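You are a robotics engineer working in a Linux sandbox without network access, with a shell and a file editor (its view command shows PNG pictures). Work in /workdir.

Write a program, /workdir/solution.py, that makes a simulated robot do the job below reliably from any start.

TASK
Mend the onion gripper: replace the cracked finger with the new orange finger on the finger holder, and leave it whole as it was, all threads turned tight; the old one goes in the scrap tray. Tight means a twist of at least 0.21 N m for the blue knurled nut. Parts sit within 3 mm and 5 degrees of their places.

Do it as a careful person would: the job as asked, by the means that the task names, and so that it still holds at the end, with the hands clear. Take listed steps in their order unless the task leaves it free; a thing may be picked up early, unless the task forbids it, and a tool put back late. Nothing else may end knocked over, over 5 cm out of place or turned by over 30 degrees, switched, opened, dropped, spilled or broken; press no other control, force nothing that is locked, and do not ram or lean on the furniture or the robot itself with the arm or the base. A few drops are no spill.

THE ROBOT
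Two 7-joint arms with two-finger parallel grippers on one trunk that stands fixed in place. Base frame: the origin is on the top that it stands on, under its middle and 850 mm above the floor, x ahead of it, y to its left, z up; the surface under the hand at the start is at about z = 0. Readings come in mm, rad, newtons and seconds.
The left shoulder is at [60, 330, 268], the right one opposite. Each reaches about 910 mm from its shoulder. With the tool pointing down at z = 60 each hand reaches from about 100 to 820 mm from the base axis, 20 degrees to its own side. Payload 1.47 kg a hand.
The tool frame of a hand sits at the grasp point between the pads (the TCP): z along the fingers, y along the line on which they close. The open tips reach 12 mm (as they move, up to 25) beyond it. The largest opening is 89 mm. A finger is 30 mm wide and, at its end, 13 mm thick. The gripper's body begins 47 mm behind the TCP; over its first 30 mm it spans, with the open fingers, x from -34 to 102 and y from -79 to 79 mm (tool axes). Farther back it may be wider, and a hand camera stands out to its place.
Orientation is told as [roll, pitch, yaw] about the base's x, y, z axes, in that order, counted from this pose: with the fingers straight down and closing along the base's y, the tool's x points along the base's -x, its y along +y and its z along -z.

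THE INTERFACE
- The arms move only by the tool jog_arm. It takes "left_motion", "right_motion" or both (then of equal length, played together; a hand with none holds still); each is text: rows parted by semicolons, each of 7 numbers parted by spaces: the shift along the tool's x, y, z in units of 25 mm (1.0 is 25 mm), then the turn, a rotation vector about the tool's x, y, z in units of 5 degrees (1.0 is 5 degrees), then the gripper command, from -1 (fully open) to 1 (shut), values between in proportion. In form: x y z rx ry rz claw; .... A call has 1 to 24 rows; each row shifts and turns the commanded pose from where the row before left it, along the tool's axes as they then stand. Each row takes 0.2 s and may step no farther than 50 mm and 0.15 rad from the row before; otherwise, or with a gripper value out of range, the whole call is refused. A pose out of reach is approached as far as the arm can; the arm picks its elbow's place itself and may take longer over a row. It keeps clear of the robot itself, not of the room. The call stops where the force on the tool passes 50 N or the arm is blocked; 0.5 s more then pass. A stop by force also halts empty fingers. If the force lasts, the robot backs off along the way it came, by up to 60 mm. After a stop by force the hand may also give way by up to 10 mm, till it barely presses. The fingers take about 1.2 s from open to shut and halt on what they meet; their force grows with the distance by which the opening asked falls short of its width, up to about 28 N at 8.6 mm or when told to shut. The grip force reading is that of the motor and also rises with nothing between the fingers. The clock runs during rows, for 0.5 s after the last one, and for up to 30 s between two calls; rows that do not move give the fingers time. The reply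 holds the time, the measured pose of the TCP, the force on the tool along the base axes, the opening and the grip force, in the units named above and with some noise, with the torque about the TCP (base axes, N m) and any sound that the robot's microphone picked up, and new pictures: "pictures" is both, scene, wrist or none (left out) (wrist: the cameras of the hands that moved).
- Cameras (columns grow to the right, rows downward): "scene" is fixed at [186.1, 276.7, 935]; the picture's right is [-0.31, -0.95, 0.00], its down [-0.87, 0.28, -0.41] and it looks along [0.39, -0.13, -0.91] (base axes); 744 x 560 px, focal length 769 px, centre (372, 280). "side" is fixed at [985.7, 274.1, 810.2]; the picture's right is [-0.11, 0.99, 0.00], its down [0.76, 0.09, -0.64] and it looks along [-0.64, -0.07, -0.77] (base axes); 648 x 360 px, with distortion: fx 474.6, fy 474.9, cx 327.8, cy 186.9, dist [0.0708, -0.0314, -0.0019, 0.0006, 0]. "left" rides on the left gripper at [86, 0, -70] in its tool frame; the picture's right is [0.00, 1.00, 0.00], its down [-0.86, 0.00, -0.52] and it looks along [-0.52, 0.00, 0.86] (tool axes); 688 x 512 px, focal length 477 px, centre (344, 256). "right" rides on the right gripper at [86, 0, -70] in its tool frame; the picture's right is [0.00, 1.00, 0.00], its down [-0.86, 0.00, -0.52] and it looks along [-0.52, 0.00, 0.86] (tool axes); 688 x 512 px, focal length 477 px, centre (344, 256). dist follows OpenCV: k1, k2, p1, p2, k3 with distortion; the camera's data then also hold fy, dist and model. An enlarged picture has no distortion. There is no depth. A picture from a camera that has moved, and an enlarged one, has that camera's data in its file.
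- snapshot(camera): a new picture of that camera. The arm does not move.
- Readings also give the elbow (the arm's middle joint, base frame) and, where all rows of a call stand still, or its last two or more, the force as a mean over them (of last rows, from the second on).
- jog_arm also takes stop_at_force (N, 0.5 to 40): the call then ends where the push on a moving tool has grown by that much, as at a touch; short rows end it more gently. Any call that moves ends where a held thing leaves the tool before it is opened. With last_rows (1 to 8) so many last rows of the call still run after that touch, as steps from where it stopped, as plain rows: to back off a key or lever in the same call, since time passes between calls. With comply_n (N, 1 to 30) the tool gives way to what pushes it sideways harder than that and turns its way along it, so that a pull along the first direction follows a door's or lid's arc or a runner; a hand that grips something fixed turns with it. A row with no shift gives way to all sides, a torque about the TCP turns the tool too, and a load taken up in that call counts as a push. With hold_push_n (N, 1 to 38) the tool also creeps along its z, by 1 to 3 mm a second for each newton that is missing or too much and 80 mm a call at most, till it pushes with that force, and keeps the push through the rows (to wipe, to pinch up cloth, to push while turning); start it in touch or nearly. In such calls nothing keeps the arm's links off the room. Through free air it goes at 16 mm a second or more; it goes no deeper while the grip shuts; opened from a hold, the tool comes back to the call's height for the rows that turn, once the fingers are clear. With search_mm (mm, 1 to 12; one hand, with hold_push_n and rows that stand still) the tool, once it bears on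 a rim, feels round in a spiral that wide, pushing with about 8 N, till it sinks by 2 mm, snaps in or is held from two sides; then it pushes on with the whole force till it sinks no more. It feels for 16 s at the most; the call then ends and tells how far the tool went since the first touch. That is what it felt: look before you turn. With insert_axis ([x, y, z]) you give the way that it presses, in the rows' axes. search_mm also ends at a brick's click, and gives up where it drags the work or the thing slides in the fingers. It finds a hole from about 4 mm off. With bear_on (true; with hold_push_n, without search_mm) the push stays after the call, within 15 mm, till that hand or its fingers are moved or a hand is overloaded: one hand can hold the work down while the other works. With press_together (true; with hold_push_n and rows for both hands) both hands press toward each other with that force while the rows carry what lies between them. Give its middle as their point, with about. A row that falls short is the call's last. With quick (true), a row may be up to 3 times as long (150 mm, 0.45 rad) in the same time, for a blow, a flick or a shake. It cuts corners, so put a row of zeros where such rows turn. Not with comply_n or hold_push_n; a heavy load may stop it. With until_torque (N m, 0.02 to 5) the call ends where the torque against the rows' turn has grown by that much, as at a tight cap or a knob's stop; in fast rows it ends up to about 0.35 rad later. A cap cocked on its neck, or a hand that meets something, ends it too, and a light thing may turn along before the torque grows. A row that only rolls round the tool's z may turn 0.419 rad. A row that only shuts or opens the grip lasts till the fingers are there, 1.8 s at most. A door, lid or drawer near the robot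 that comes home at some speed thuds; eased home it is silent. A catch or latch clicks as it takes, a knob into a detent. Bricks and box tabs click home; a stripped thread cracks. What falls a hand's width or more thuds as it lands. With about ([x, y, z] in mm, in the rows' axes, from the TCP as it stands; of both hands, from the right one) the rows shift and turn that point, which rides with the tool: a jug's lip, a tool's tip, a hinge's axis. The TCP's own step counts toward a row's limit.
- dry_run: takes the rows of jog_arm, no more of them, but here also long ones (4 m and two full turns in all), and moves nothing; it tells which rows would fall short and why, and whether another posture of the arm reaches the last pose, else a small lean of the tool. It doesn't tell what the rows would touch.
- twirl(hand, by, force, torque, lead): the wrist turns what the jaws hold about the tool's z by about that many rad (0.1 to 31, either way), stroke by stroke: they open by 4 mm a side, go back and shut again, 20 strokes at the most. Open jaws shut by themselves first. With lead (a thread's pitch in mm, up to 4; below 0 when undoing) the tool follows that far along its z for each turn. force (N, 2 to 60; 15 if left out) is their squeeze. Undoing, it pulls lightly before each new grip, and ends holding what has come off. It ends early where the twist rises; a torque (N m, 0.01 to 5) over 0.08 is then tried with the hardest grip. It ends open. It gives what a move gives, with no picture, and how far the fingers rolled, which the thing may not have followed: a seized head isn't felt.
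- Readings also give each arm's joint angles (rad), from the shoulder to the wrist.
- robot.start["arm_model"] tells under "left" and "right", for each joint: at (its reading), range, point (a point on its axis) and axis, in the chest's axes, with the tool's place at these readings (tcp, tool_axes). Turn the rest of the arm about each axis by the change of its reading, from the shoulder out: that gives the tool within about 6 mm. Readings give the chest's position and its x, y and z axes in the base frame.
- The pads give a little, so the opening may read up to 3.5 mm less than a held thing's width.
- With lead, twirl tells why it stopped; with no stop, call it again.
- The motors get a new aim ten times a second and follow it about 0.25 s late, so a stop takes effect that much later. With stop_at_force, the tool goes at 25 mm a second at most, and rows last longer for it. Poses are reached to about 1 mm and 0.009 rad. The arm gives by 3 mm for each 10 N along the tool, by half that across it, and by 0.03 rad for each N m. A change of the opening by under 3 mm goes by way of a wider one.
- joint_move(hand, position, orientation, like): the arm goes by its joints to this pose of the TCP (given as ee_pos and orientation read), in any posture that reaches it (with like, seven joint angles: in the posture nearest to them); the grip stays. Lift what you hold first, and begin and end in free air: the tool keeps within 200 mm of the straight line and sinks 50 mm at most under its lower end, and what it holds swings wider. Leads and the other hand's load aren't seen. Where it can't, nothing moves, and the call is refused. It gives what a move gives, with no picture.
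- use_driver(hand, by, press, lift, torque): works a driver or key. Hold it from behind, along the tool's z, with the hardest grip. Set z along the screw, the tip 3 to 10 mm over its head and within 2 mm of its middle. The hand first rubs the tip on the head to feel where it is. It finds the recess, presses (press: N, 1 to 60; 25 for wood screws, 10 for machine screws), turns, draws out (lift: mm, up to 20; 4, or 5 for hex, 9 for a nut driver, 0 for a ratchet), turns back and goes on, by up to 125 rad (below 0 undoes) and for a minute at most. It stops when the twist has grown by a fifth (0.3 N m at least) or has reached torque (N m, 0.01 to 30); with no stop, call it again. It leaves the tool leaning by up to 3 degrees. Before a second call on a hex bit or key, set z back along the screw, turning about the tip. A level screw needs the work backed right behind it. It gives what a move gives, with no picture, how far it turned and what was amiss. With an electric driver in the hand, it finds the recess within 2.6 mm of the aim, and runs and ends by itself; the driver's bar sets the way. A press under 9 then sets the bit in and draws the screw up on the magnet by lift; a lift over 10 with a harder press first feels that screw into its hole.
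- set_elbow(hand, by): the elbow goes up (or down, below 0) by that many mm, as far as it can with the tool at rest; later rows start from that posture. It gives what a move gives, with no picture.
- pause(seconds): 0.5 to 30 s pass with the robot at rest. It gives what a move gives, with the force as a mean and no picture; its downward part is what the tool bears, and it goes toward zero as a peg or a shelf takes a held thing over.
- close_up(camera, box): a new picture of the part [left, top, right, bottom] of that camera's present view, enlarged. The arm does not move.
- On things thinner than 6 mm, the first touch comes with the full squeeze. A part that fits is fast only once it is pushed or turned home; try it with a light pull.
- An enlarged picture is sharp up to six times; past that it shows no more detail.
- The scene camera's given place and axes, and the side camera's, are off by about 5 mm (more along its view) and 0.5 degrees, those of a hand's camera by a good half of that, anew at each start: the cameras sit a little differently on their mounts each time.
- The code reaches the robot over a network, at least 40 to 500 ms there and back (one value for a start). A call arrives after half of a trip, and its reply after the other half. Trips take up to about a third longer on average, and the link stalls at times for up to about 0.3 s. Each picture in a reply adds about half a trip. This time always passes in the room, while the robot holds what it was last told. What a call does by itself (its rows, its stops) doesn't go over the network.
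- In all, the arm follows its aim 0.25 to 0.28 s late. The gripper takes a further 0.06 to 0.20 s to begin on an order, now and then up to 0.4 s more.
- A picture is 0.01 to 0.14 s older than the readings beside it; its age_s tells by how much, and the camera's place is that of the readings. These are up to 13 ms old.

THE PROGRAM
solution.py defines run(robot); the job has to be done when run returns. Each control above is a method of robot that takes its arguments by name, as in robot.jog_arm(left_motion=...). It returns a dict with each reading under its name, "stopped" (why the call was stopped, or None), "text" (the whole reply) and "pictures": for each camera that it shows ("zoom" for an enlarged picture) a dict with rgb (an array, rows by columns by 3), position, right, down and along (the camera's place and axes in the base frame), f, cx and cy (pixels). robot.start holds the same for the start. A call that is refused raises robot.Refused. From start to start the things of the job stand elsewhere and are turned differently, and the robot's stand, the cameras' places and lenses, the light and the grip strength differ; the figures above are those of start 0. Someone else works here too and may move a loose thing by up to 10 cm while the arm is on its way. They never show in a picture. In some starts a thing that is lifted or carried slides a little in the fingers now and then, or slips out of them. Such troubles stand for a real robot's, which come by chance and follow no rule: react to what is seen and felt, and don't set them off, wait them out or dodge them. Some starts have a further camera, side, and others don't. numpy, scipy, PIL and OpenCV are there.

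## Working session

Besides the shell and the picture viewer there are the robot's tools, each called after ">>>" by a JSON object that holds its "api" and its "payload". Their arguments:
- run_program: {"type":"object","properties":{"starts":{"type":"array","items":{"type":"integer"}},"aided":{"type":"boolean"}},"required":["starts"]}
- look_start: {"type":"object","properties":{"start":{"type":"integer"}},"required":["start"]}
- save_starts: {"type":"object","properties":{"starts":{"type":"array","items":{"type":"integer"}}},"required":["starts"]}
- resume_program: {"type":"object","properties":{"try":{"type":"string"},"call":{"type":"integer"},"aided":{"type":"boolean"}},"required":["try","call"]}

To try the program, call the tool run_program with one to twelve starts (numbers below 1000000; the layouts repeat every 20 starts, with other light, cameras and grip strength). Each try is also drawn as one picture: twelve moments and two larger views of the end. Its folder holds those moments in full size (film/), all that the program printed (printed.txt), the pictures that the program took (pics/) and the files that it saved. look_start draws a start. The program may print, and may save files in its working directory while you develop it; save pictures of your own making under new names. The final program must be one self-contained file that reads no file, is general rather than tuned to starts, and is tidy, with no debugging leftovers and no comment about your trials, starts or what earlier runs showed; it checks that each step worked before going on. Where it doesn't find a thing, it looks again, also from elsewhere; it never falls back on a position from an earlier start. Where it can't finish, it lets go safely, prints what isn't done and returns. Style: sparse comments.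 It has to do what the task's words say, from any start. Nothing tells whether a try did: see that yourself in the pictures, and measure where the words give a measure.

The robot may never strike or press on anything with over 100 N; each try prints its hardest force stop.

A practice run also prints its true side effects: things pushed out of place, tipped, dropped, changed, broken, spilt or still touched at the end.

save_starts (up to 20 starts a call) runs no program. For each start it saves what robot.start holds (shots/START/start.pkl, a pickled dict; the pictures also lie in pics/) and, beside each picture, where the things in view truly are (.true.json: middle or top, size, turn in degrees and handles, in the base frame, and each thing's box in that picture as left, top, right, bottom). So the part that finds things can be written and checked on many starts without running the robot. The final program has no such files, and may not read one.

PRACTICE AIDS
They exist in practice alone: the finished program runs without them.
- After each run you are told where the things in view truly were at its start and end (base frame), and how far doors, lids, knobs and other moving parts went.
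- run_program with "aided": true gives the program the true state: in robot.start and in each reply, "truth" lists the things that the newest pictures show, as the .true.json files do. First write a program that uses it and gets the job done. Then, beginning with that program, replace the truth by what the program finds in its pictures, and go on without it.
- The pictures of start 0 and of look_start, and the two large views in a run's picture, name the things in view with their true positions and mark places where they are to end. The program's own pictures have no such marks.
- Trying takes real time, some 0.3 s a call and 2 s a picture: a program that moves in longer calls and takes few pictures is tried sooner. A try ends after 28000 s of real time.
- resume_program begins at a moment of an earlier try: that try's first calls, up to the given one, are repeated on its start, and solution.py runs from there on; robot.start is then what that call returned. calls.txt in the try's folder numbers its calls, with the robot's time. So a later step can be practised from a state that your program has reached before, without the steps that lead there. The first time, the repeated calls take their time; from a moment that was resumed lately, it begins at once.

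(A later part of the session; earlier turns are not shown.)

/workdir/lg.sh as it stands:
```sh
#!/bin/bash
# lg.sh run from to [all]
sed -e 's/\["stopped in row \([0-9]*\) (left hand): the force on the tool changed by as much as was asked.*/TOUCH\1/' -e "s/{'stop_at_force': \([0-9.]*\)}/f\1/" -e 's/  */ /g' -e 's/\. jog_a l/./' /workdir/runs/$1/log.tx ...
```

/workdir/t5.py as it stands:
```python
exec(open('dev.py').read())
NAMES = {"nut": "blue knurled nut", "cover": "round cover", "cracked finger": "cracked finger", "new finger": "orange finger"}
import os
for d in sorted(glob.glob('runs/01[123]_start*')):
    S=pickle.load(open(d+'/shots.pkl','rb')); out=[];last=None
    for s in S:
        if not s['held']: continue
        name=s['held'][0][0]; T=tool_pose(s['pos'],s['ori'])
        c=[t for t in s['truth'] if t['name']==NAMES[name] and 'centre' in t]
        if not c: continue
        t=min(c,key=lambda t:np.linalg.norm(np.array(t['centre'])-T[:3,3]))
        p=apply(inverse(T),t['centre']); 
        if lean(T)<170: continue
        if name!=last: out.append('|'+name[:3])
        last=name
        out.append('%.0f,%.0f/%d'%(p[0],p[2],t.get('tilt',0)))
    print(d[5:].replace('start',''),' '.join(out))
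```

>>> {"api": "run_program", "payload": {"starts": [0,1,2,3,4,5,6,14], "aided": true}}

```text
start 0: the program ran to its end; ended at 1051 s after 596 calls; force stops 0; side effects: none; picture: runs/016_start0/film.png
truly, at the start (base frame, mm): onion gripper middle [537.0, 365.0, 77.0], turned 161.0 degrees; orange finger middle [531.0, 350.0, 76.0], turned 161.0 degrees; orange finger middle [575.0, 371.0, 76.0], turned -109.0 degrees; orange finger middle [510.0, 393.0, 76.0], turned -109.0 degrees; orange finger middle [435.0, 195.0, 62.0], turned 70.0 degrees; round cover middle [542.0, 382.0, 132.0], turned 161.0 degrees; blue knurled nut middle [543.0, 382.0, 149.0], turned 161.0 degrees; cracked finger middle [554.0, 414.0, 76.0], turned 161.0 degrees; grip scrap top [594.0, 69.0, 4.0], turned 69.0 degrees; onion middle [258.0, 417.0, 31.0], turned 0.0 degrees; onion middle [266.0, 496.0, 36.0], turned 0.0 degrees; scrap tray middle [594.0, 69.0, 13.0], turned 69.0 degrees; finger holder middle [435.0, 195.0, 47.0], turned 70.0 degrees; onion middle [250.0, 20.0, 31.0], turned 0.0 degrees; onion middle [124.0, 510.0, 33.0], turned 0.0 degrees
truly, at the end (base frame, mm): onion gripper middle [537.0, 366.0, 77.0], turned 161.0 degrees; orange finger middle [531.0, 350.0, 76.0], turned 161.0 degrees; orange finger middle [575.0, 371.0, 76.0], turned -109.0 degrees; orange finger middle [510.0, 393.0, 76.0], turned -109.0 degrees; orange finger middle [553.0, 415.0, 76.0], turned 161.0 degrees; round cover middle [542.0, 383.0, 132.0], turned 154.0 degrees; blue knurled nut middle [543.0, 382.0, 149.0], turned 70.0 degrees; cracked finger middle [595.0, 73.0, 11.0], turned -21.0 degrees; grip scrap top [594.0, 69.0, 4.0], turned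 69.0 degrees; finger holder middle [435.0, 195.0, 47.0], turned 70.0 degrees; onion middle [258.0, 417.0, 31.0], turned 0.0 degrees; onion middle [266.0, 496.0, 36.0], turned 0.0 degrees; onion middle [240.0, -310.0, 36.0], turned 0.0 degrees; scrap tray middle [594.0, 69.0, 13.0], turned 69.0 degrees
Looking again: the nut slipped out of the jaws.
Looking again: the cover slipped out of the jaws.
Looking again: the new finger slipped out of the jaws.
Looking again: the nut slipped out of the jaws.
The onion gripper is mended.

start 1: the program ran to its end; ended at 364 s after 177 calls; force stops 0; side effects: grip worn was dropped, not set down; picture: runs/016_start1/film.png
truly, at the start (base frame, mm): onion gripper middle [456.0, 298.0, 77.0], turned 171.0 degrees; orange finger middle [454.0, 281.0, 76.0], turned 171.0 degrees; orange finger middle [493.0, 310.0, 76.0], turned -99.0 degrees; orange finger middle [425.0, 320.0, 76.0], turned -99.0 degrees; orange finger middle [475.0, 81.0, 62.0], turned 59.0 degrees; round cover middle [459.0, 315.0, 132.0], turned 172.0 degrees; blue knurled nut middle [459.0, 315.0, 149.0], turned 171.0 degrees; cracked finger middle [464.0, 348.0, 76.0], turned 171.0 degrees; grip scrap top [589.0, 128.0, 4.0], turned 89.0 degrees; finger holder middle [475.0, 81.0, 47.0], turned 59.0 degrees; scrap tray middle [589.0, 128.0, 13.0], turned 89.0 degrees; onion middle [216.0, 446.0, 36.0], turned 0.0 degrees; onion middle [208.0, 367.0, 31.0], turned 0.0 degrees; onion middle [200.0, -30.0, 31.0], turned 0.0 degrees; onion middle [74.0, 460.0, 33.0], turned 0.0 degrees
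truly, at the end (base frame, mm): onion gripper middle [456.0, 298.0, 77.0], turned 172.0 degrees; orange finger middle [454.0, 282.0, 76.0], turned 172.0 degrees; orange finger middle [492.0, 311.0, 76.0], turned -98.0 degrees; orange finger middle [424.0, 320.0, 76.0], turned -98.0 degrees; orange finger middle [475.0, 81.0, 62.0], turned 59.0 degrees; round cover middle [448.0, -66.0, 9.0], turned 147.0 degrees; blue knurled nut middle [590.0, 274.0, 8.0], turned 136.0 degrees; cracked finger middle [570.0, 252.0, 7.0], turned 77.0 degrees; grip scrap top [589.0, 128.0, 4.0], turned 89.0 degrees; finger holder middle [475.0, 81.0, 47.0], turned 59.0 degrees; scrap tray middle [589.0, 128.0, 13.0], turned 89.0 degrees; onion middle [190.0, -360.0, 36.0], turned 0.0 degrees
Looking again: the cracked finger slipped out of the jaws.
Stopped: there is no room to take the cracked finger. Not done: scrap the cracked finger, fit the new finger, put the cover back, screw the nut on, tighten the nut.

start 2: the program ran to its end; ended at 1145 s after 491 calls; force stops 0; side effects: onion was pushed out of place; picture: runs/016_start2/film.png
truly, at the start (base frame, mm): onion gripper middle [480.0, 361.0, 77.0], turned -177.0 degrees; orange finger middle [481.0, 345.0, 76.0], turned -177.0 degrees; orange finger middle [513.0, 381.0, 76.0], turned -87.0 degrees; orange finger middle [445.0, 377.0, 76.0], turned -87.0 degrees; orange finger middle [583.0, 193.0, 62.0], turned 51.0 degrees; round cover middle [479.0, 379.0, 132.0], turned -177.0 degrees; blue knurled nut middle [479.0, 379.0, 149.0], turned -177.0 degrees; cracked finger middle [477.0, 412.0, 76.0], turned -177.0 degrees; grip scrap top [620.0, 353.0, 4.0], turned 95.0 degrees; onion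 middle [266.0, 496.0, 36.0], turned 0.0 degrees; onion middle [258.0, 417.0, 31.0], turned 0.0 degrees; onion middle [250.0, 20.0, 31.0], turned 0.0 degrees; onion middle [124.0, 510.0, 33.0], turned 0.0 degrees
truly, at the end (base frame, mm): onion gripper middle [480.0, 362.0, 77.0], turned -176.0 degrees; orange finger middle [481.0, 345.0, 76.0], turned -176.0 degrees; orange finger middle [512.0, 382.0, 76.0], turned -86.0 degrees; orange finger middle [445.0, 377.0, 76.0], turned -86.0 degrees; orange finger middle [583.0, 193.0, 62.0], turned 51.0 degrees; round cover middle [478.0, 379.0, 133.0], turned -176.0 degrees; blue knurled nut middle [316.0, 15.0, 15.0], turned -87.0 degrees; cracked finger middle [476.0, 413.0, 76.0], turned -176.0 degrees; grip scrap top [620.0, 353.0, 4.0], turned 95.0 degrees; onion middle [227.0, 25.0, 29.0], turned 17.0 degrees; onion middle [240.0, -310.0, 36.0], turned 0.0 degrees; blemished onion middle [80.0, -139.0, 32.0], turned 0.0 degrees
Looking again: the nut slipped out of the jaws.
Looking again: the nut could not be taken.
Looking again: the nut could not be taken.
Looking again: the nut could not be taken.
Looking again: the nut could not be taken.
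Looking again: the nut could not be taken.
Looking again: the nut could not be taken.
Looking again: the nut could not be taken.
Stopped: the nut did not get to its place. Not done: take the nut off, take the cover off, find the cracked finger, scrap the cracked finger, fit the new finger, put the cover back, screw the nut on, tighten the nut.

start 3: the program ran to its end; ended at 802 s after 399 calls; force stops 0; side effects: none; picture: runs/016_start3/film.png
truly, at the start (base frame, mm): onion gripper middle [551.0, 359.0, 77.0], turned -176.0 degrees; orange finger middle [552.0, 343.0, 76.0], turned -176.0 degrees; orange finger middle [584.0, 379.0, 76.0], turned -86.0 degrees; orange finger middle [516.0, 374.0, 76.0], turned -86.0 degrees; orange finger middle [500.0, 155.0, 62.0], turned 86.0 degrees; round cover middle [549.0, 376.0, 132.0], turned -175.0 degrees; blue knurled nut middle [550.0, 376.0, 149.0], turned -176.0 degrees; cracked finger middle [547.0, 410.0, 76.0], turned -176.0 degrees; grip scrap top [547.0, 18.0, 4.0], turned 120.0 degrees; onion middle [250.0, 20.0, 31.0], turned 0.0 degrees; finger holder middle [500.0, 155.0, 47.0], turned 86.0 degrees; scrap tray middle [547.0, 18.0, 13.0], turned 120.0 degrees; onion middle [258.0, 417.0, 31.0], turned 0.0 degrees; onion middle [266.0, 496.0, 36.0], turned 0.0 degrees
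truly, at the end (base frame, mm): onion gripper middle [551.0, 359.0, 77.0], turned -175.0 degrees; orange finger middle [552.0, 343.0, 76.0], turned -175.0 degrees; orange finger middle [583.0, 379.0, 76.0], turned -85.0 degrees; orange finger middle [547.0, 411.0, 76.0], turned -175.0 degrees; round cover middle [550.0, 377.0, 132.0], turned -171.0 degrees; blue knurled nut middle [550.0, 377.0, 149.0], turned -21.0 degrees; cracked finger middle [544.0, 21.0, 11.0], turned 29.0 degrees; grip scrap top [547.0, 18.0, 4.0], turned 120.0 degrees; finger holder middle [500.0, 155.0, 47.0], turned 86.0 degrees; onion middle [240.0, -310.0, 36.0], turned 0.0 degrees; onion middle [258.0, 417.0, 31.0], turned 0.0 degrees; onion middle [266.0, 496.0, 36.0], turned 0.0 degrees
Looking again: the nut slipped out of the jaws.
Looking again: the nut slipped out of the jaws.
The onion gripper is mended.

start 4: the program ran to its end; ended at 595 s after 255 calls; force stops 0; side effects: grip nut on the floor; picture: runs/016_start4/film.png
truly, at the start (base frame, mm): onion gripper middle [503.0, 354.0, 77.0], turned -172.0 degrees; orange finger middle [505.0, 338.0, 76.0], turned -172.0 degrees; orange finger middle [534.0, 376.0, 76.0], turned -82.0 degrees; orange finger middle [467.0, 366.0, 76.0], turned -82.0 degrees; orange finger middle [472.0, 210.0, 62.0], turned 79.0 degrees; round cover middle [500.0, 371.0, 132.0], turned -172.0 degrees; blue knurled nut middle [500.0, 371.0, 149.0], turned -172.0 degrees; cracked finger middle [496.0, 405.0, 76.0], turned -172.0 degrees; grip scrap top [531.0, 57.0, 4.0], turned 72.0 degrees; onion middle [250.0, 20.0, 31.0], turned 0.0 degrees; finger holder middle [472.0, 210.0, 47.0], turned 79.0 degrees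; scrap tray middle [531.0, 57.0, 13.0], turned 72.0 degrees; onion middle [266.0, 496.0, 36.0], turned 0.0 degrees; onion middle [258.0, 417.0, 31.0], turned 0.0 degrees; onion middle [124.0, 510.0, 33.0], turned 0.0 degrees
truly, at the end (base frame, mm): onion gripper middle [503.0, 354.0, 77.0], turned -172.0 degrees; orange finger middle [505.0, 338.0, 76.0], turned -172.0 degrees; orange finger middle [534.0, 376.0, 76.0], turned -82.0 degrees; orange finger middle [466.0, 366.0, 76.0], turned -82.0 degrees; orange finger middle [472.0, 210.0, 62.0], turned 79.0 degrees; round cover middle [500.0, 371.0, 133.0], turned -172.0 degrees; blue knurled nut middle [1013.0, 598.0, -842.0], turned 98.0 degrees; cracked finger middle [495.0, 405.0, 76.0], turned -172.0 degrees; grip scrap top [531.0, 57.0, 4.0], turned 72.0 degrees; finger holder middle [472.0, 210.0, 47.0], turned 79.0 degrees; scrap tray middle [531.0, 57.0, 13.0], turned 72.0 degrees; onion middle [240.0, -310.0, 36.0], turned 0.0 degrees
Looking again: the nut slipped out of the jaws.
Stopped: the nut was not found. Not done: take the nut off, take the cover off, find the cracked finger, scrap the cracked finger, fit the new finger, put the cover back, screw the nut on, tighten the nut.

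start 5: the program ran to its end; ended at 610 s after 224 calls; force stops 0; side effects: grip worn on the floor; grip worn was dropped, not set down; picture: runs/016_start5/film.png
truly, at the start (base frame, mm): onion gripper middle [573.0, 380.0, 77.0], turned 177.0 degrees; orange finger middle [572.0, 363.0, 76.0], turned 177.0 degrees; orange finger middle [608.0, 395.0, 76.0], turned -93.0 degrees; orange finger middle [540.0, 399.0, 76.0], turned -93.0 degrees; orange finger middle [518.0, 140.0, 62.0], turned 69.0 degrees; round cover middle [574.0, 397.0, 132.0], turned 177.0 degrees; blue knurled nut middle [574.0, 397.0, 149.0], turned 177.0 degrees; cracked finger middle [576.0, 431.0, 76.0], turned 177.0 degrees; grip scrap top [640.0, 142.0, 4.0], turned 84.0 degrees; onion middle [266.0, 496.0, 36.0], turned 0.0 degrees; onion middle [258.0, 417.0, 31.0], turned 0.0 degrees; onion middle [250.0, 20.0, 31.0], turned 0.0 degrees; finger holder middle [518.0, 140.0, 47.0], turned 69.0 degrees
truly, at the end (base frame, mm): onion gripper middle [572.0, 380.0, 77.0], turned 177.0 degrees; orange finger middle [571.0, 364.0, 76.0], turned 178.0 degrees; orange finger middle [607.0, 396.0, 76.0], turned -93.0 degrees; orange finger middle [539.0, 399.0, 76.0], turned -93.0 degrees; orange finger middle [518.0, 140.0, 62.0], turned 69.0 degrees; round cover middle [545.0, -24.0, 9.0], turned 154.0 degrees; blue knurled nut middle [505.0, 246.0, 8.0], turned 77.0 degrees; cracked finger middle [1015.0, 74.0, -838.0], turned 157.0 degrees; grip scrap top [640.0, 142.0, 4.0], turned 84.0 degrees; onion middle [240.0, -310.0, 36.0], turned 0.0 degrees; onion middle [250.0, 20.0, 31.0], turned 0.0 degrees; blemished onion middle [80.0, -139.0, 32.0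], turned 0.0 degrees
Looking again: the cracked finger slipped out of the jaws.
Stopped: the cracked finger was not found. Not done: scrap the cracked finger, fit the new finger, put the cover back, screw the nut on, tighten the nut.

start 6: the program ran to its end; ended at 513 s after 243 calls; force stops 0; side effects: grip worn was dropped, not set down; picture: runs/016_start6/film.png
truly, at the start (base frame, mm): onion gripper middle [475.0, 350.0, 77.0], turned 170.0 degrees; orange finger middle [472.0, 333.0, 76.0], turned 170.0 degrees; orange finger middle [512.0, 361.0, 76.0], turned -100.0 degrees; orange finger middle [445.0, 372.0, 76.0], turned -100.0 degrees; orange finger middle [503.0, 141.0, 62.0], turned 103.0 degrees; round cover middle [478.0, 367.0, 132.0], turned 170.0 degrees; blue knurled nut middle [478.0, 367.0, 149.0], turned 170.0 degrees; cracked finger middle [484.0, 400.0, 76.0], turned 170.0 degrees; grip scrap top [597.0, -16.0, 4.0], turned 72.0 degrees; onion middle [266.0, 496.0, 36.0], turned 0.0 degrees; finger holder middle [503.0, 141.0, 47.0], turned 103.0 degrees; onion middle [250.0, 20.0, 31.0], turned 0.0 degrees; onion middle [258.0, 417.0, 31.0], turned 0.0 degrees; scrap tray middle [597.0, -16.0, 13.0], turned 72.0 degrees; onion middle [124.0, 510.0, 33.0], turned 0.0 degrees
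truly, at the end (base frame, mm): onion gripper middle [475.0, 350.0, 77.0], turned 170.0 degrees; orange finger middle [472.0, 333.0, 76.0], turned 170.0 degrees; orange finger middle [511.0, 361.0, 76.0], turned -100.0 degrees; orange finger middle [444.0, 373.0, 76.0], turned -100.0 degrees; orange finger middle [503.0, 141.0, 62.0], turned 103.0 degrees; round cover middle [613.0, 265.0, 9.0], turned 148.0 degrees; blue knurled nut middle [640.0, 374.0, 15.0], turned 97.0 degrees; cracked finger middle [601.0, 423.0, 7.0], turned -66.0 degrees; grip scrap top [597.0, -16.0, 4.0], turned 72.0 degrees; onion middle [240.0, -310.0, 36.0], turned 0.0 degrees; finger holder middle [503.0, 141.0, 47.0], turned 103.0 degrees
Looking again: the nut slipped out of the jaws.
Looking again: the cracked finger slipped out of the jaws.
Stopped: there is no room to take the cracked finger. Not done: scrap the cracked finger, fit the new finger, put the cover back, screw the nut on, tighten the nut.

start 14: the program ran to its end; ended at 387 s after 221 calls; force stops 0; side effects: none; picture: runs/016_start14/film.png
truly, at the start (base frame, mm): onion gripper middle [229.0, 509.0, 77.0], turned -164.0 degrees; orange finger middle [234.0, 493.0, 76.0], turned -164.0 degrees; orange finger middle [257.0, 535.0, 76.0], turned -74.0 degrees; orange finger middle [192.0, 516.0, 76.0], turned -74.0 degrees; orange finger middle [285.0, 275.0, 62.0], turned 114.0 degrees; round cover middle [224.0, 526.0, 132.0], turned -165.0 degrees; blue knurled nut middle [225.0, 526.0, 149.0], turned -164.0 degrees; cracked finger middle [215.0, 558.0, 76.0], turned -164.0 degrees; grip scrap top [383.0, 272.0, 4.0], turned 86.0 degrees; onion middle [16.0, 646.0, 36.0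], turned 0.0 degrees; onion middle [8.0, 567.0, 31.0], turned 0.0 degrees; onion middle [-126.0, 660.0, 33.0], turned 0.0 degrees; onion middle [15.0, 1024.0, 37.0], turned 0.0 degrees; finger holder middle [285.0, 275.0, 47.0], turned 114.0 degrees; scrap tray middle [383.0, 272.0, 13.0], turned 86.0 degrees
truly, at the end (base frame, mm): onion gripper middle [230.0, 509.0, 77.0], turned -164.0 degrees; orange finger middle [234.0, 493.0, 76.0], turned -164.0 degrees; orange finger middle [258.0, 535.0, 76.0], turned -74.0 degrees; orange finger middle [192.0, 516.0, 76.0], turned -74.0 degrees; orange finger middle [277.0, 464.0, 20.0], turned 16.0 degrees; round cover middle [389.0, 446.0, 9.0], turned 179.0 degrees; blue knurled nut middle [370.0, 527.0, 8.0], turned 167.0 degrees; cracked finger middle [383.0, 275.0, 11.0], turned -4.0 degrees; grip scrap top [383.0, 272.0, 4.0], turned 86.0 degrees; finger holder middle [285.0, 275.0, 47.0], turned 114.0 degrees; scrap tray middle [383.0, 272.0, 13.0], turned 86.0 degrees
Looking again: the cover slipped out of the jaws.
Looking again: the new finger slipped out of the jaws.
Stopped: there is no room to take the new finger. Not done: fit the new finger, put the cover back, screw the nut on, tighten the nut.
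```

```bash
cd /workdir && for s in 0 1 2 3 4 5 6 14; do echo "== $s"; grep -h "FORCED\|PRINT\|left the tool\|Trace\|leant" runs/016_start$s/log.txt | cut -c1-130 | grep -v "could not be taken"; done; sed -i "s#runs/01\[123\]_start\*#'+sys.argv[1]+'#" t5.py; python3 t5.py 'runs/01[56]_start*' | cut -c1-250
```

```text
== 0
 187.1 #102    FORCED DROP of nut
 193.3 #103   PRINT Looking again: the nut slipped out of the jaws.
 226.0 #126    FORCED DROP of cover
 229.7 #127   PRINT Looking again: the cover slipped out of the jaws.
 323.5 #182      FORCED DROP of new finger
 329.2 #183   PRINT Looking again: the new finger slipped out of the jaws.
 564.8 #294      FORCED DROP of nut
 568.9 #295   PRINT Looking again: the nut slipped out of the jaws.
1050.4 #596  PRINT The onion gripper is mended.
== 1
 303.9 #156     FORCED DROP of cracked finger
 308.8 #157   PRINT Looking again: the cracked finger slipped out of the jaws.
 346.6 #168  PRINT Stopped: there is no room to take the cracked finger. Not done: scrap the cracked finger, fit the new finger, p
== 2
 185.4 #100    FORCED DROP of nut
 192.4 #101   PRINT Looking again: the nut slipped out of the jaws.
1125.5 #482  PRINT Stopped: the nut did not get to its place. Not done: take the nut off, take the cover off, find the cracked fin
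== 3
 200.9 #100    FORCED DROP of nut
 205.7 #101   PRINT Looking again: the nut slipped out of the jaws.
 575.9 #280      . jog_a l {'stop_at_force': 12} [606.2, 222.3, 77.0] [  -0.3   -0.1 -156.5] F [-0.4, 0.1, -0.2] Tz -0.03 w 0.1 j7
 575.9 #280   PRINT Looking again: the nut slipped out of the jaws.
 801.2 #399  PRINT The onion gripper is mended.
== 4
 165.5 #93    FORCED DROP of nut
 170.6 #94   PRINT Looking again: the nut slipped out of the jaws.
 573.2 #246  PRINT Stopped: the nut was not found. Not done: take the nut off, take the cover off, find the cracked finger, scrap 
== 5
 259.4 #156     FORCED DROP of cracked finger
 263.6 #157   PRINT Looking again: the cracked finger slipped out of the jaws.
 578.6 #214  PRINT Stopped: the cracked finger was not found. Not done: scrap the cracked finger, fit the new finger, put the cove
== 6
 202.2 #102    FORCED DROP of nut
 206.2 #103   PRINT Looking again: the nut slipped out of the jaws.
 444.8 #218     FORCED DROP of cracked finger
 449.1 #219   PRINT Looking again: the cracked finger slipped out of the jaws.
 494.5 #234  PRINT Stopped: there is no room to take the cracked finger. Not done: scrap the cracked finger, fit the new finger, p
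== 14
 204.2 #133    FORCED DROP of cover
 210.3 #134   PRINT Looking again: the cover slipped out of the jaws.
 291.2 #189      FORCED DROP of new finger
 296.7 #190   PRINT Looking again: the new finger slipped out of the jaws.
 372.7 #212  PRINT Stopped: there is no room to take the new finger. Not done: fit the new finger, put the cover back, screw the n
015_0 |nut 0,19/0 1,19/1 -1,26/11 |cov -0,23/0 -1,22/0 |cra -1,59/0 -2,59/0 |new 1,59/0 0,58/0 -0,58/1 -0,58/1 |cov 0,21/0 0,21/0 1,21/1 1,21/1 |nut 0,20/0 1,19/0 0,20/1 0,20/1
015_14 |nut 0,20/0
015_18 |nut -0,19/0 -1,19/0 |cov 2,22/0 2,23/1 |cra 1,58/0 0,59/0 |new 1,60/0 -1,59/0 -0,59/1 -0,59/1 |cov 0,23/0 0,23/0 1,23/1 1,22/1 |nut 2,19/1 1,19/1
015_19 |nut -0,20/0 -0,20/1 |cov -0,22/0 0,22/0 |cra -0,60/0 -1,60/0 |new -1,58/0 0,59/0 0,59/0 0,59/0 -0,59/0 |cov 1,22/0 1,22/0 0,22/1 0,22/1 |nut -0,19/0 -1,19/0 0,19/1 0,19/1
016_0 |nut 1,20/0 0,19/0 |cov -0,22/0 -1,21/0 |cra -0,59/0 -1,59/0 |new 1,59/0 34,44/60 |cov 0,22/0 0,22/1 -0,22/1 -0,22/1 |nut -0,19/1 0,20/1 1,20/0 1,19/0 1,19/1 1,19/1
016_1 |nut 1,20/0 1,19/0 |cov 1,22/0 1,22/0 |cra 0,59/0
016_14 |nut -0,20/0 0,20/0 |cov 0,22/0 1,22/0 |cra -0,58/0 -0,59/0 |new 0,59/0
016_2 |nut 1,19/0
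016_3 |nut -0,18/0 1,27/24 1,28/24 |cov -1,22/0 -0,23/0 |cra -0,60/0 -1,60/1 |new 0,60/0 -0,59/0 -0,59/1 -0,59/1 |cov 2,23/0 1,23/1 1,23/0 1,23/0 |nut -0,19/1 -1,19/0 -0,19/0 -0,19/0
016_4 |nut -1,19/0 -1,21/0
016_5 |nut 0,19/0 1,19/0 |cov -1,21/0 -0,21/0 |cra -1,59/0
016_6 |nut 1,19/0 0,19/0 |cov -0,22/0 -0,21/0 |cra -1,60/1
```

```bash
cd /workdir && ./lg.sh 016_start1 157 168 170 | grep -v " \. "; ./lg.sh 016_start6 219 234 170 | grep -v " \. "; ./lg.sh 016_start14 190 212 170| grep -v " \. ";  ./lg.sh 016_start2 101 150 200
```

```text
 308.8 #157 PRINT Looking again: the cracked finger slipped out of the jaws.
 310.6 #158 > find cracked finger
 316.5 #162 measure share 0.00 False cracked finger [534.3 227.3 9.9 y160 l84.0] err [-46.7 -54.6 -0.5] true yaw 77.0 tilt 84
 316.5 #162 > search cracked finger
 346.6 #168 measure share 0.89 True cracked finger [601.1 244.6 9.8 y77 l84.3] err [ 0.1 -0.5 -0.4] true yaw 77.0 tilt 84
 346.6 #168 spot share 0.89 True cracked finger [601.1 244.6 9.8 y77 l84.3] err [ 0.1 -0.5 -0.4] true yaw 77.0 tilt 84
 346.6 #168 > pick cracked finger
 346.6 #168 PRINT Stopped: there is no room to take the cracked finger. Not done: scrap the cracked finger, fit the new finger, put the cover back, screw the nut on, tigh
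 346.6 #168 > give_up
 449.1 #219 PRINT Looking again: the cracked finger slipped out of the jaws.
 451.0 #220 > find cracked finger
 457.0 #224 measure share 0.00 False cracked finger [487.4 379.1 9.9 y168 l84.0] err [-120.4 -74.9 -0.5] true yaw -66.0 tilt 84
 464.1 #228 refit share 0.67 True onion gripper [477.4 367.6 0.0 y81 l0.0] err [-0.4 0.3 -0.5] true yaw 170.0 tilt 0
 464.1 #228 measure share 0.67 False cracked finger [483.0 401.1 108.0 y171 l0.0] err [-118. -21.9 69. ] true yaw -66.0 tilt 84
 464.1 #228 > search cracked finger
 494.5 #234 measure share 0.98 True cracked finger [571.8 410.8 10.3 y-66 l84.1] err [-0.2 0.8 0. ] true yaw -66.0 tilt 84
 494.5 #234 spot share 0.98 True cracked finger [571.8 410.8 10.3 y-66 l84.1] err [-0.2 0.8 0. ] true yaw -66.0 tilt 84
 494.5 #234 > pick cracked finger
 494.5 #234 PRINT Stopped: there is no room to take the cracked finger. Not done: scrap the cracked finger, fit the new finger, put the cover back, screw the nut on, tigh
 494.5 #234 > give_up
 296.7 #190 PRINT Looking again: the new finger slipped out of the jaws.
 298.3 #191 > find new finger
 304.8 #195 measure share 0.00 False new finger [235.3 476.5 9.9 y176 l84.0] err [-43.7 -19.2 -13.5] true yaw 16.0 tilt 83
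 304.8 #195 > search new finger
 339.7 #202 measure share 0.00 False new finger [390.8 302.6 6.8 y176 l84.0] err [ 111.4 -193.2 -16.6] true yaw 16.0 tilt 83
 344.7 #206 measure share 0.55 False new finger [387.2 309.4 14.0 y84 l87.0] err [ 107.2 -186.4 -7.7] true yaw 16.0 tilt 83
 344.7 #206 spot share 0.55 False new finger [235.3 445.2 9.9 y176 l84.0] err [-43.7 -50.5 -13.5] true yaw 16.0 tilt 83
 372.7 #212 measure share 0.92 True new finger [267.1 495.0 24.1 y-163 l83.8] err [-0.8 0.5 0.6] true yaw 16.0 tilt 83
 372.7 #212 spot share 0.92 True new finger [267.1 495.0 24.1 y-163 l83.8] err [-0.8 0.5 0.6] true yaw 16.0 tilt 83
 372.7 #212 > pick new finger
 372.7 #212 PRINT Stopped: there is no room to take the new finger. Not done: fit the new finger, put the cover back, screw the nut on, tighten the nut.
 372.7 #212 > give_up
 192.4 #101 . [475.3, 301.4, 200.2] [ -0.1 0.1 -139.1] F [-0.3, -0.4, -0.1] Tz -0.02 w 0.0 j7 0.62 el 562 
 192.4 #101 PRINT Looking again: the nut slipped out of the jaws.
 194.4 #102 . [475.3, 301.4, 200.1] [ -0.1 0. -139.1] F [0.5, -0.6, 0.7] Tz -0.03 w 59.9 j7 0.62 el 562 
 194.4 #102 > find nut
 198.3 #103 . [494.8, 264.9, 202.1] [ 0.2 0. 111.6] F [-0.5, -0.8, -0.9] Tz -0.03 w 59.9 j7 -1.101 el 562 
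 202.2 #105 . [439.9, 282.6, 200.8] [-0.1 -0.1 23.1] F [-0.2, -0.1, 0.8] Tz -0.04 w 59.9 j7 -2.768 el 561 
 202.2 #106 measure share 0.55 False nut [476.4 301.8 0.0 y-32 l0.0] err [160.4 286.8 -7. ] true yaw -87.0 tilt 90
 202.2 #106 > search nut
 210.8 #107 . [475.6, 361.4, 309.3] [ 0.2 -0.1 -157.2] F [0.2, 0.7, -0.2] Tz 0.01 w 59.9 j7 0.089 el 554 
 213.4 #108 . [491.0, 390.6, 352.1] [ -0.1 -0.1 -87. ] F [-0.2, -0.2, -0.7] Tz 0.01 w 59.9 j7 1.215 el 550 
 213.4 #109 spot share 0.26 False nut [476.4 301.8 0.0 y-32 l0.0] err [160.4 286.8 -7. ] true yaw -87.0 tilt 90
 225.6 #110 . [467.1, 233.1, 352.1] [ 0.1 0.1 91.9] F [0.7, -0.5, -0.5] Tz -0.02 w 59.9 j7 -1.48 el 559 
 227.0 #111 . [464.2, 213.2, 351.7] [ 0.1 0.2 68.6] F [0.6, -0.7, 0.2] Tz 0.01 w 59.9 j7 -1.82 el 561 
 238.2 #113 . [573.4, 615.9, 201.4] [ 0. -0.1 119. ] F [1.0, -0.3, 0.1] Tz 0.0 w 59.9 j7 -1.454 el 510 
 243.0 #115 . [584.4, 671.0, 200.8] [ -0.1 0.1 -146.7] F [0.0, 0.6, 0.8] Tz 0.01 w 59.9 j7 0.035 el 486 
 243.0 #116 measure share 0.21 False nut [548.1 640.8 15.9 y168 l90.0] err [233.8 633.6 0.9] true yaw -87.0 tilt 90
 250.0 #117 . [630.7, 277.0, 201.3] [ -0.1 -0.1 174.7] F [-0.5, -0.7, -0.2] Tz 0.02 w 59.9 j7 0.106 el 520 
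 255.5 #119 . [556.3, 303.2, 202.2] [ -0.2 -0.2 -32.9] F [0.5, -0.2, -0.6] Tz 0.02 w 59.9 j7 2.625 el 552 
 255.5 #120 measure share 0.00 False nut [583.4 271.3 18.0 y151 l90.0] err [271.3 263.2 3. ] true yaw -87.0 tilt 90
 260.7 #121 . [515.1, 663.5, 202.0] [0. 0.2 6.3] F [0.1, -0.2, 0.7] Tz 0.03 w 59.9 j7 2.573 el 527 
 264.6 #123 . [549.4, 705.4, 199.7] [ -0.1 -0.1 -82.5] F [-0.4, -1.0, -0.1] Tz 0.01 w 59.9 j7 1.045 el 492 
 264.6 #124 measure share 0.28 False nut [554.8 673.6 6.1 y-12 l90.0] err [237.2 650.7 -8.9] true yaw -87.0 tilt 90
 264.6 #124 spot share 0.28 False nut [476.4 301.8 0.0 y-32 l0.0] err [160.4 286.8 -7. ] true yaw -87.0 tilt 90
 272.1 #125 . [528.8, 176.6, 352.9] [ -0.2 -0.2 -112.9] F [0.3, 0.1, 0.3] Tz 0.0 w 59.9 j7 1.504 el 557 
 281.8 #127 . [348.0, 40.5, 204.9] [ -0.1 0. -135.3] F [-0.4, -0.3, -0.2] Tz -0.02 w 59.9 j7 1.429 el 563 
 285.8 #129 . [342.4, -18.0, 203.8] [ 0.2 -0.2 129. ] F [-0.3, 0.9, -1.4] Tz 0.01 w 59.9 j7 -0.033 el 563 
 285.8 #130 measure share 1.00 True nut [323.3 16.4 14.4 y-85 l90.0] err [-0.7 0.7 -0.6] true yaw -87.0 tilt 90
 285.8 #130 spot share 1.00 True nut [323.3 16.4 14.4 y-85 l90.0] err [-0.7 0.7 -0.6] true yaw -87.0 tilt 90
 285.8 #130 > pick nut
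 291.5 #132 . [342.4, -17.9, 203.8] [ 0.2 -0.1 129.2] F [-0.5, 0.5, 0.6] Tz 0.0 w 43.9 j7 -0.031 el 563 
 294.5 #133 . [258.2, 9.3, 205.5] [ 0.5 55. -174.8] F [-0.8, 1.2, -0.8] Tz -0.01 w 43.9 j7 1.246 el 397 
 296.9 #134 . set_e l {'hand': 'left', 'by': 300} [258.2, 9.3, 205.5] [ 0.3 54.8 -175.1] F [0.6, -0.6, 0.2] Tz -0.01 w 43.9 j7 2.166 el 562 ['left hand out of reach, approached as far as the arm can: 
 302.5 #135 . f4.0 [259.9, 8.9, 83.0] [ 0.3 54.8 -175. ] F [-0.3, 0.3, -0.5] Tz 0.01 w 43.9 j7 2.627 el 553 
 303.9 #136 . f4.0 [259.6, 8.7, 77.3] [ 0.3 54.8 -175. ] F [0.0, 0.6, 0.4] Tz -0.01 w 43.9 j7 2.646 el 553 TOUCH3
 303.9 #136 > find nut
 307.2 #137 . [359.6, 20.8, 203.7] [ 0. 0.2 -165.9] F [-0.3, 0.9, 0.2] Tz 0.01 w 43.9 j7 1.056 el 565 
 311.4 #139 . [325.4, -25.0, 202.0] [-0.2 0.1 96.9] F [0.6, 0.0, -0.7] Tz -0.01 w 43.9 j7 -0.518 el 562 
 311.4 #140 measure share 0.94 True nut [323.2 16.3 14.4 y-85 l90.0] err [-0.8 0.7 -0.6] true yaw -87.0 tilt 90
 316.8 #142 . [325.6, -24.8, 201.9] [-0.2 0.1 97. ] F [0.7, 0.7, -0.8] Tz 0.0 w 43.9 j7 -0.517 el 562 
 320.4 #143 . [257.8, 10.1, 204.3] [ 0.3 55.2 -174.7] F [-0.3, -0.9, -0.2] Tz 0.0 w 43.9 j7 1.679 el 482 
 322.2 #144 . set_e l {'hand': 'left', 'by': 300} [257.6, 9.6, 204.3] [ 0.2 55.1 -175. ] F [0.1, -1.1, 0.1] Tz -0.02 w 43.9 j7 2.162 el 559 ['left hand out of reach, approached as far as the arm can: 
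 327.8 #145 . f4.0 [257.8, 8.7, 82.6] [ 0.1 55.1 -174.9] F [0.3, -0.4, -0.4] Tz 0.0 w 43.9 j7 2.634 el 554 
 329.1 #146 . f4.0 [257.9, 9.2, 78.1] [ 0.1 55.1 -175. ] F [0.4, -0.2, -0.4] Tz -0.01 w 43.9 j7 2.649 el 550 TOUCH3
 330.4 #147 . f4.0 [259.3, 8.7, 77.5] [ 0.1 55.1 -175. ] F [-0.8, -0.4, 0.1] Tz 0.01 w 43.9 j7 2.651 el 550 TOUCH2
 333.1 #148 . f12 [230.7, 6.4, 99.1] [ 0.2 55.1 -175. ] F [-0.3, 0.5, 0.9] Tz 0.02 w 43.9 j7 2.592 el 557 ["left hand out of reach, approached as far as the arm can: row 9 (row 9: the arm would meet t
 333.1 #148 > find nut
 336.0 #149 . [368.4, 19.3, 198.1] [ 0. 0. -166.2] F [0.5, 0.5, 0.6] Tz -0.02 w 43.9 j7 1.031 el 562 
```

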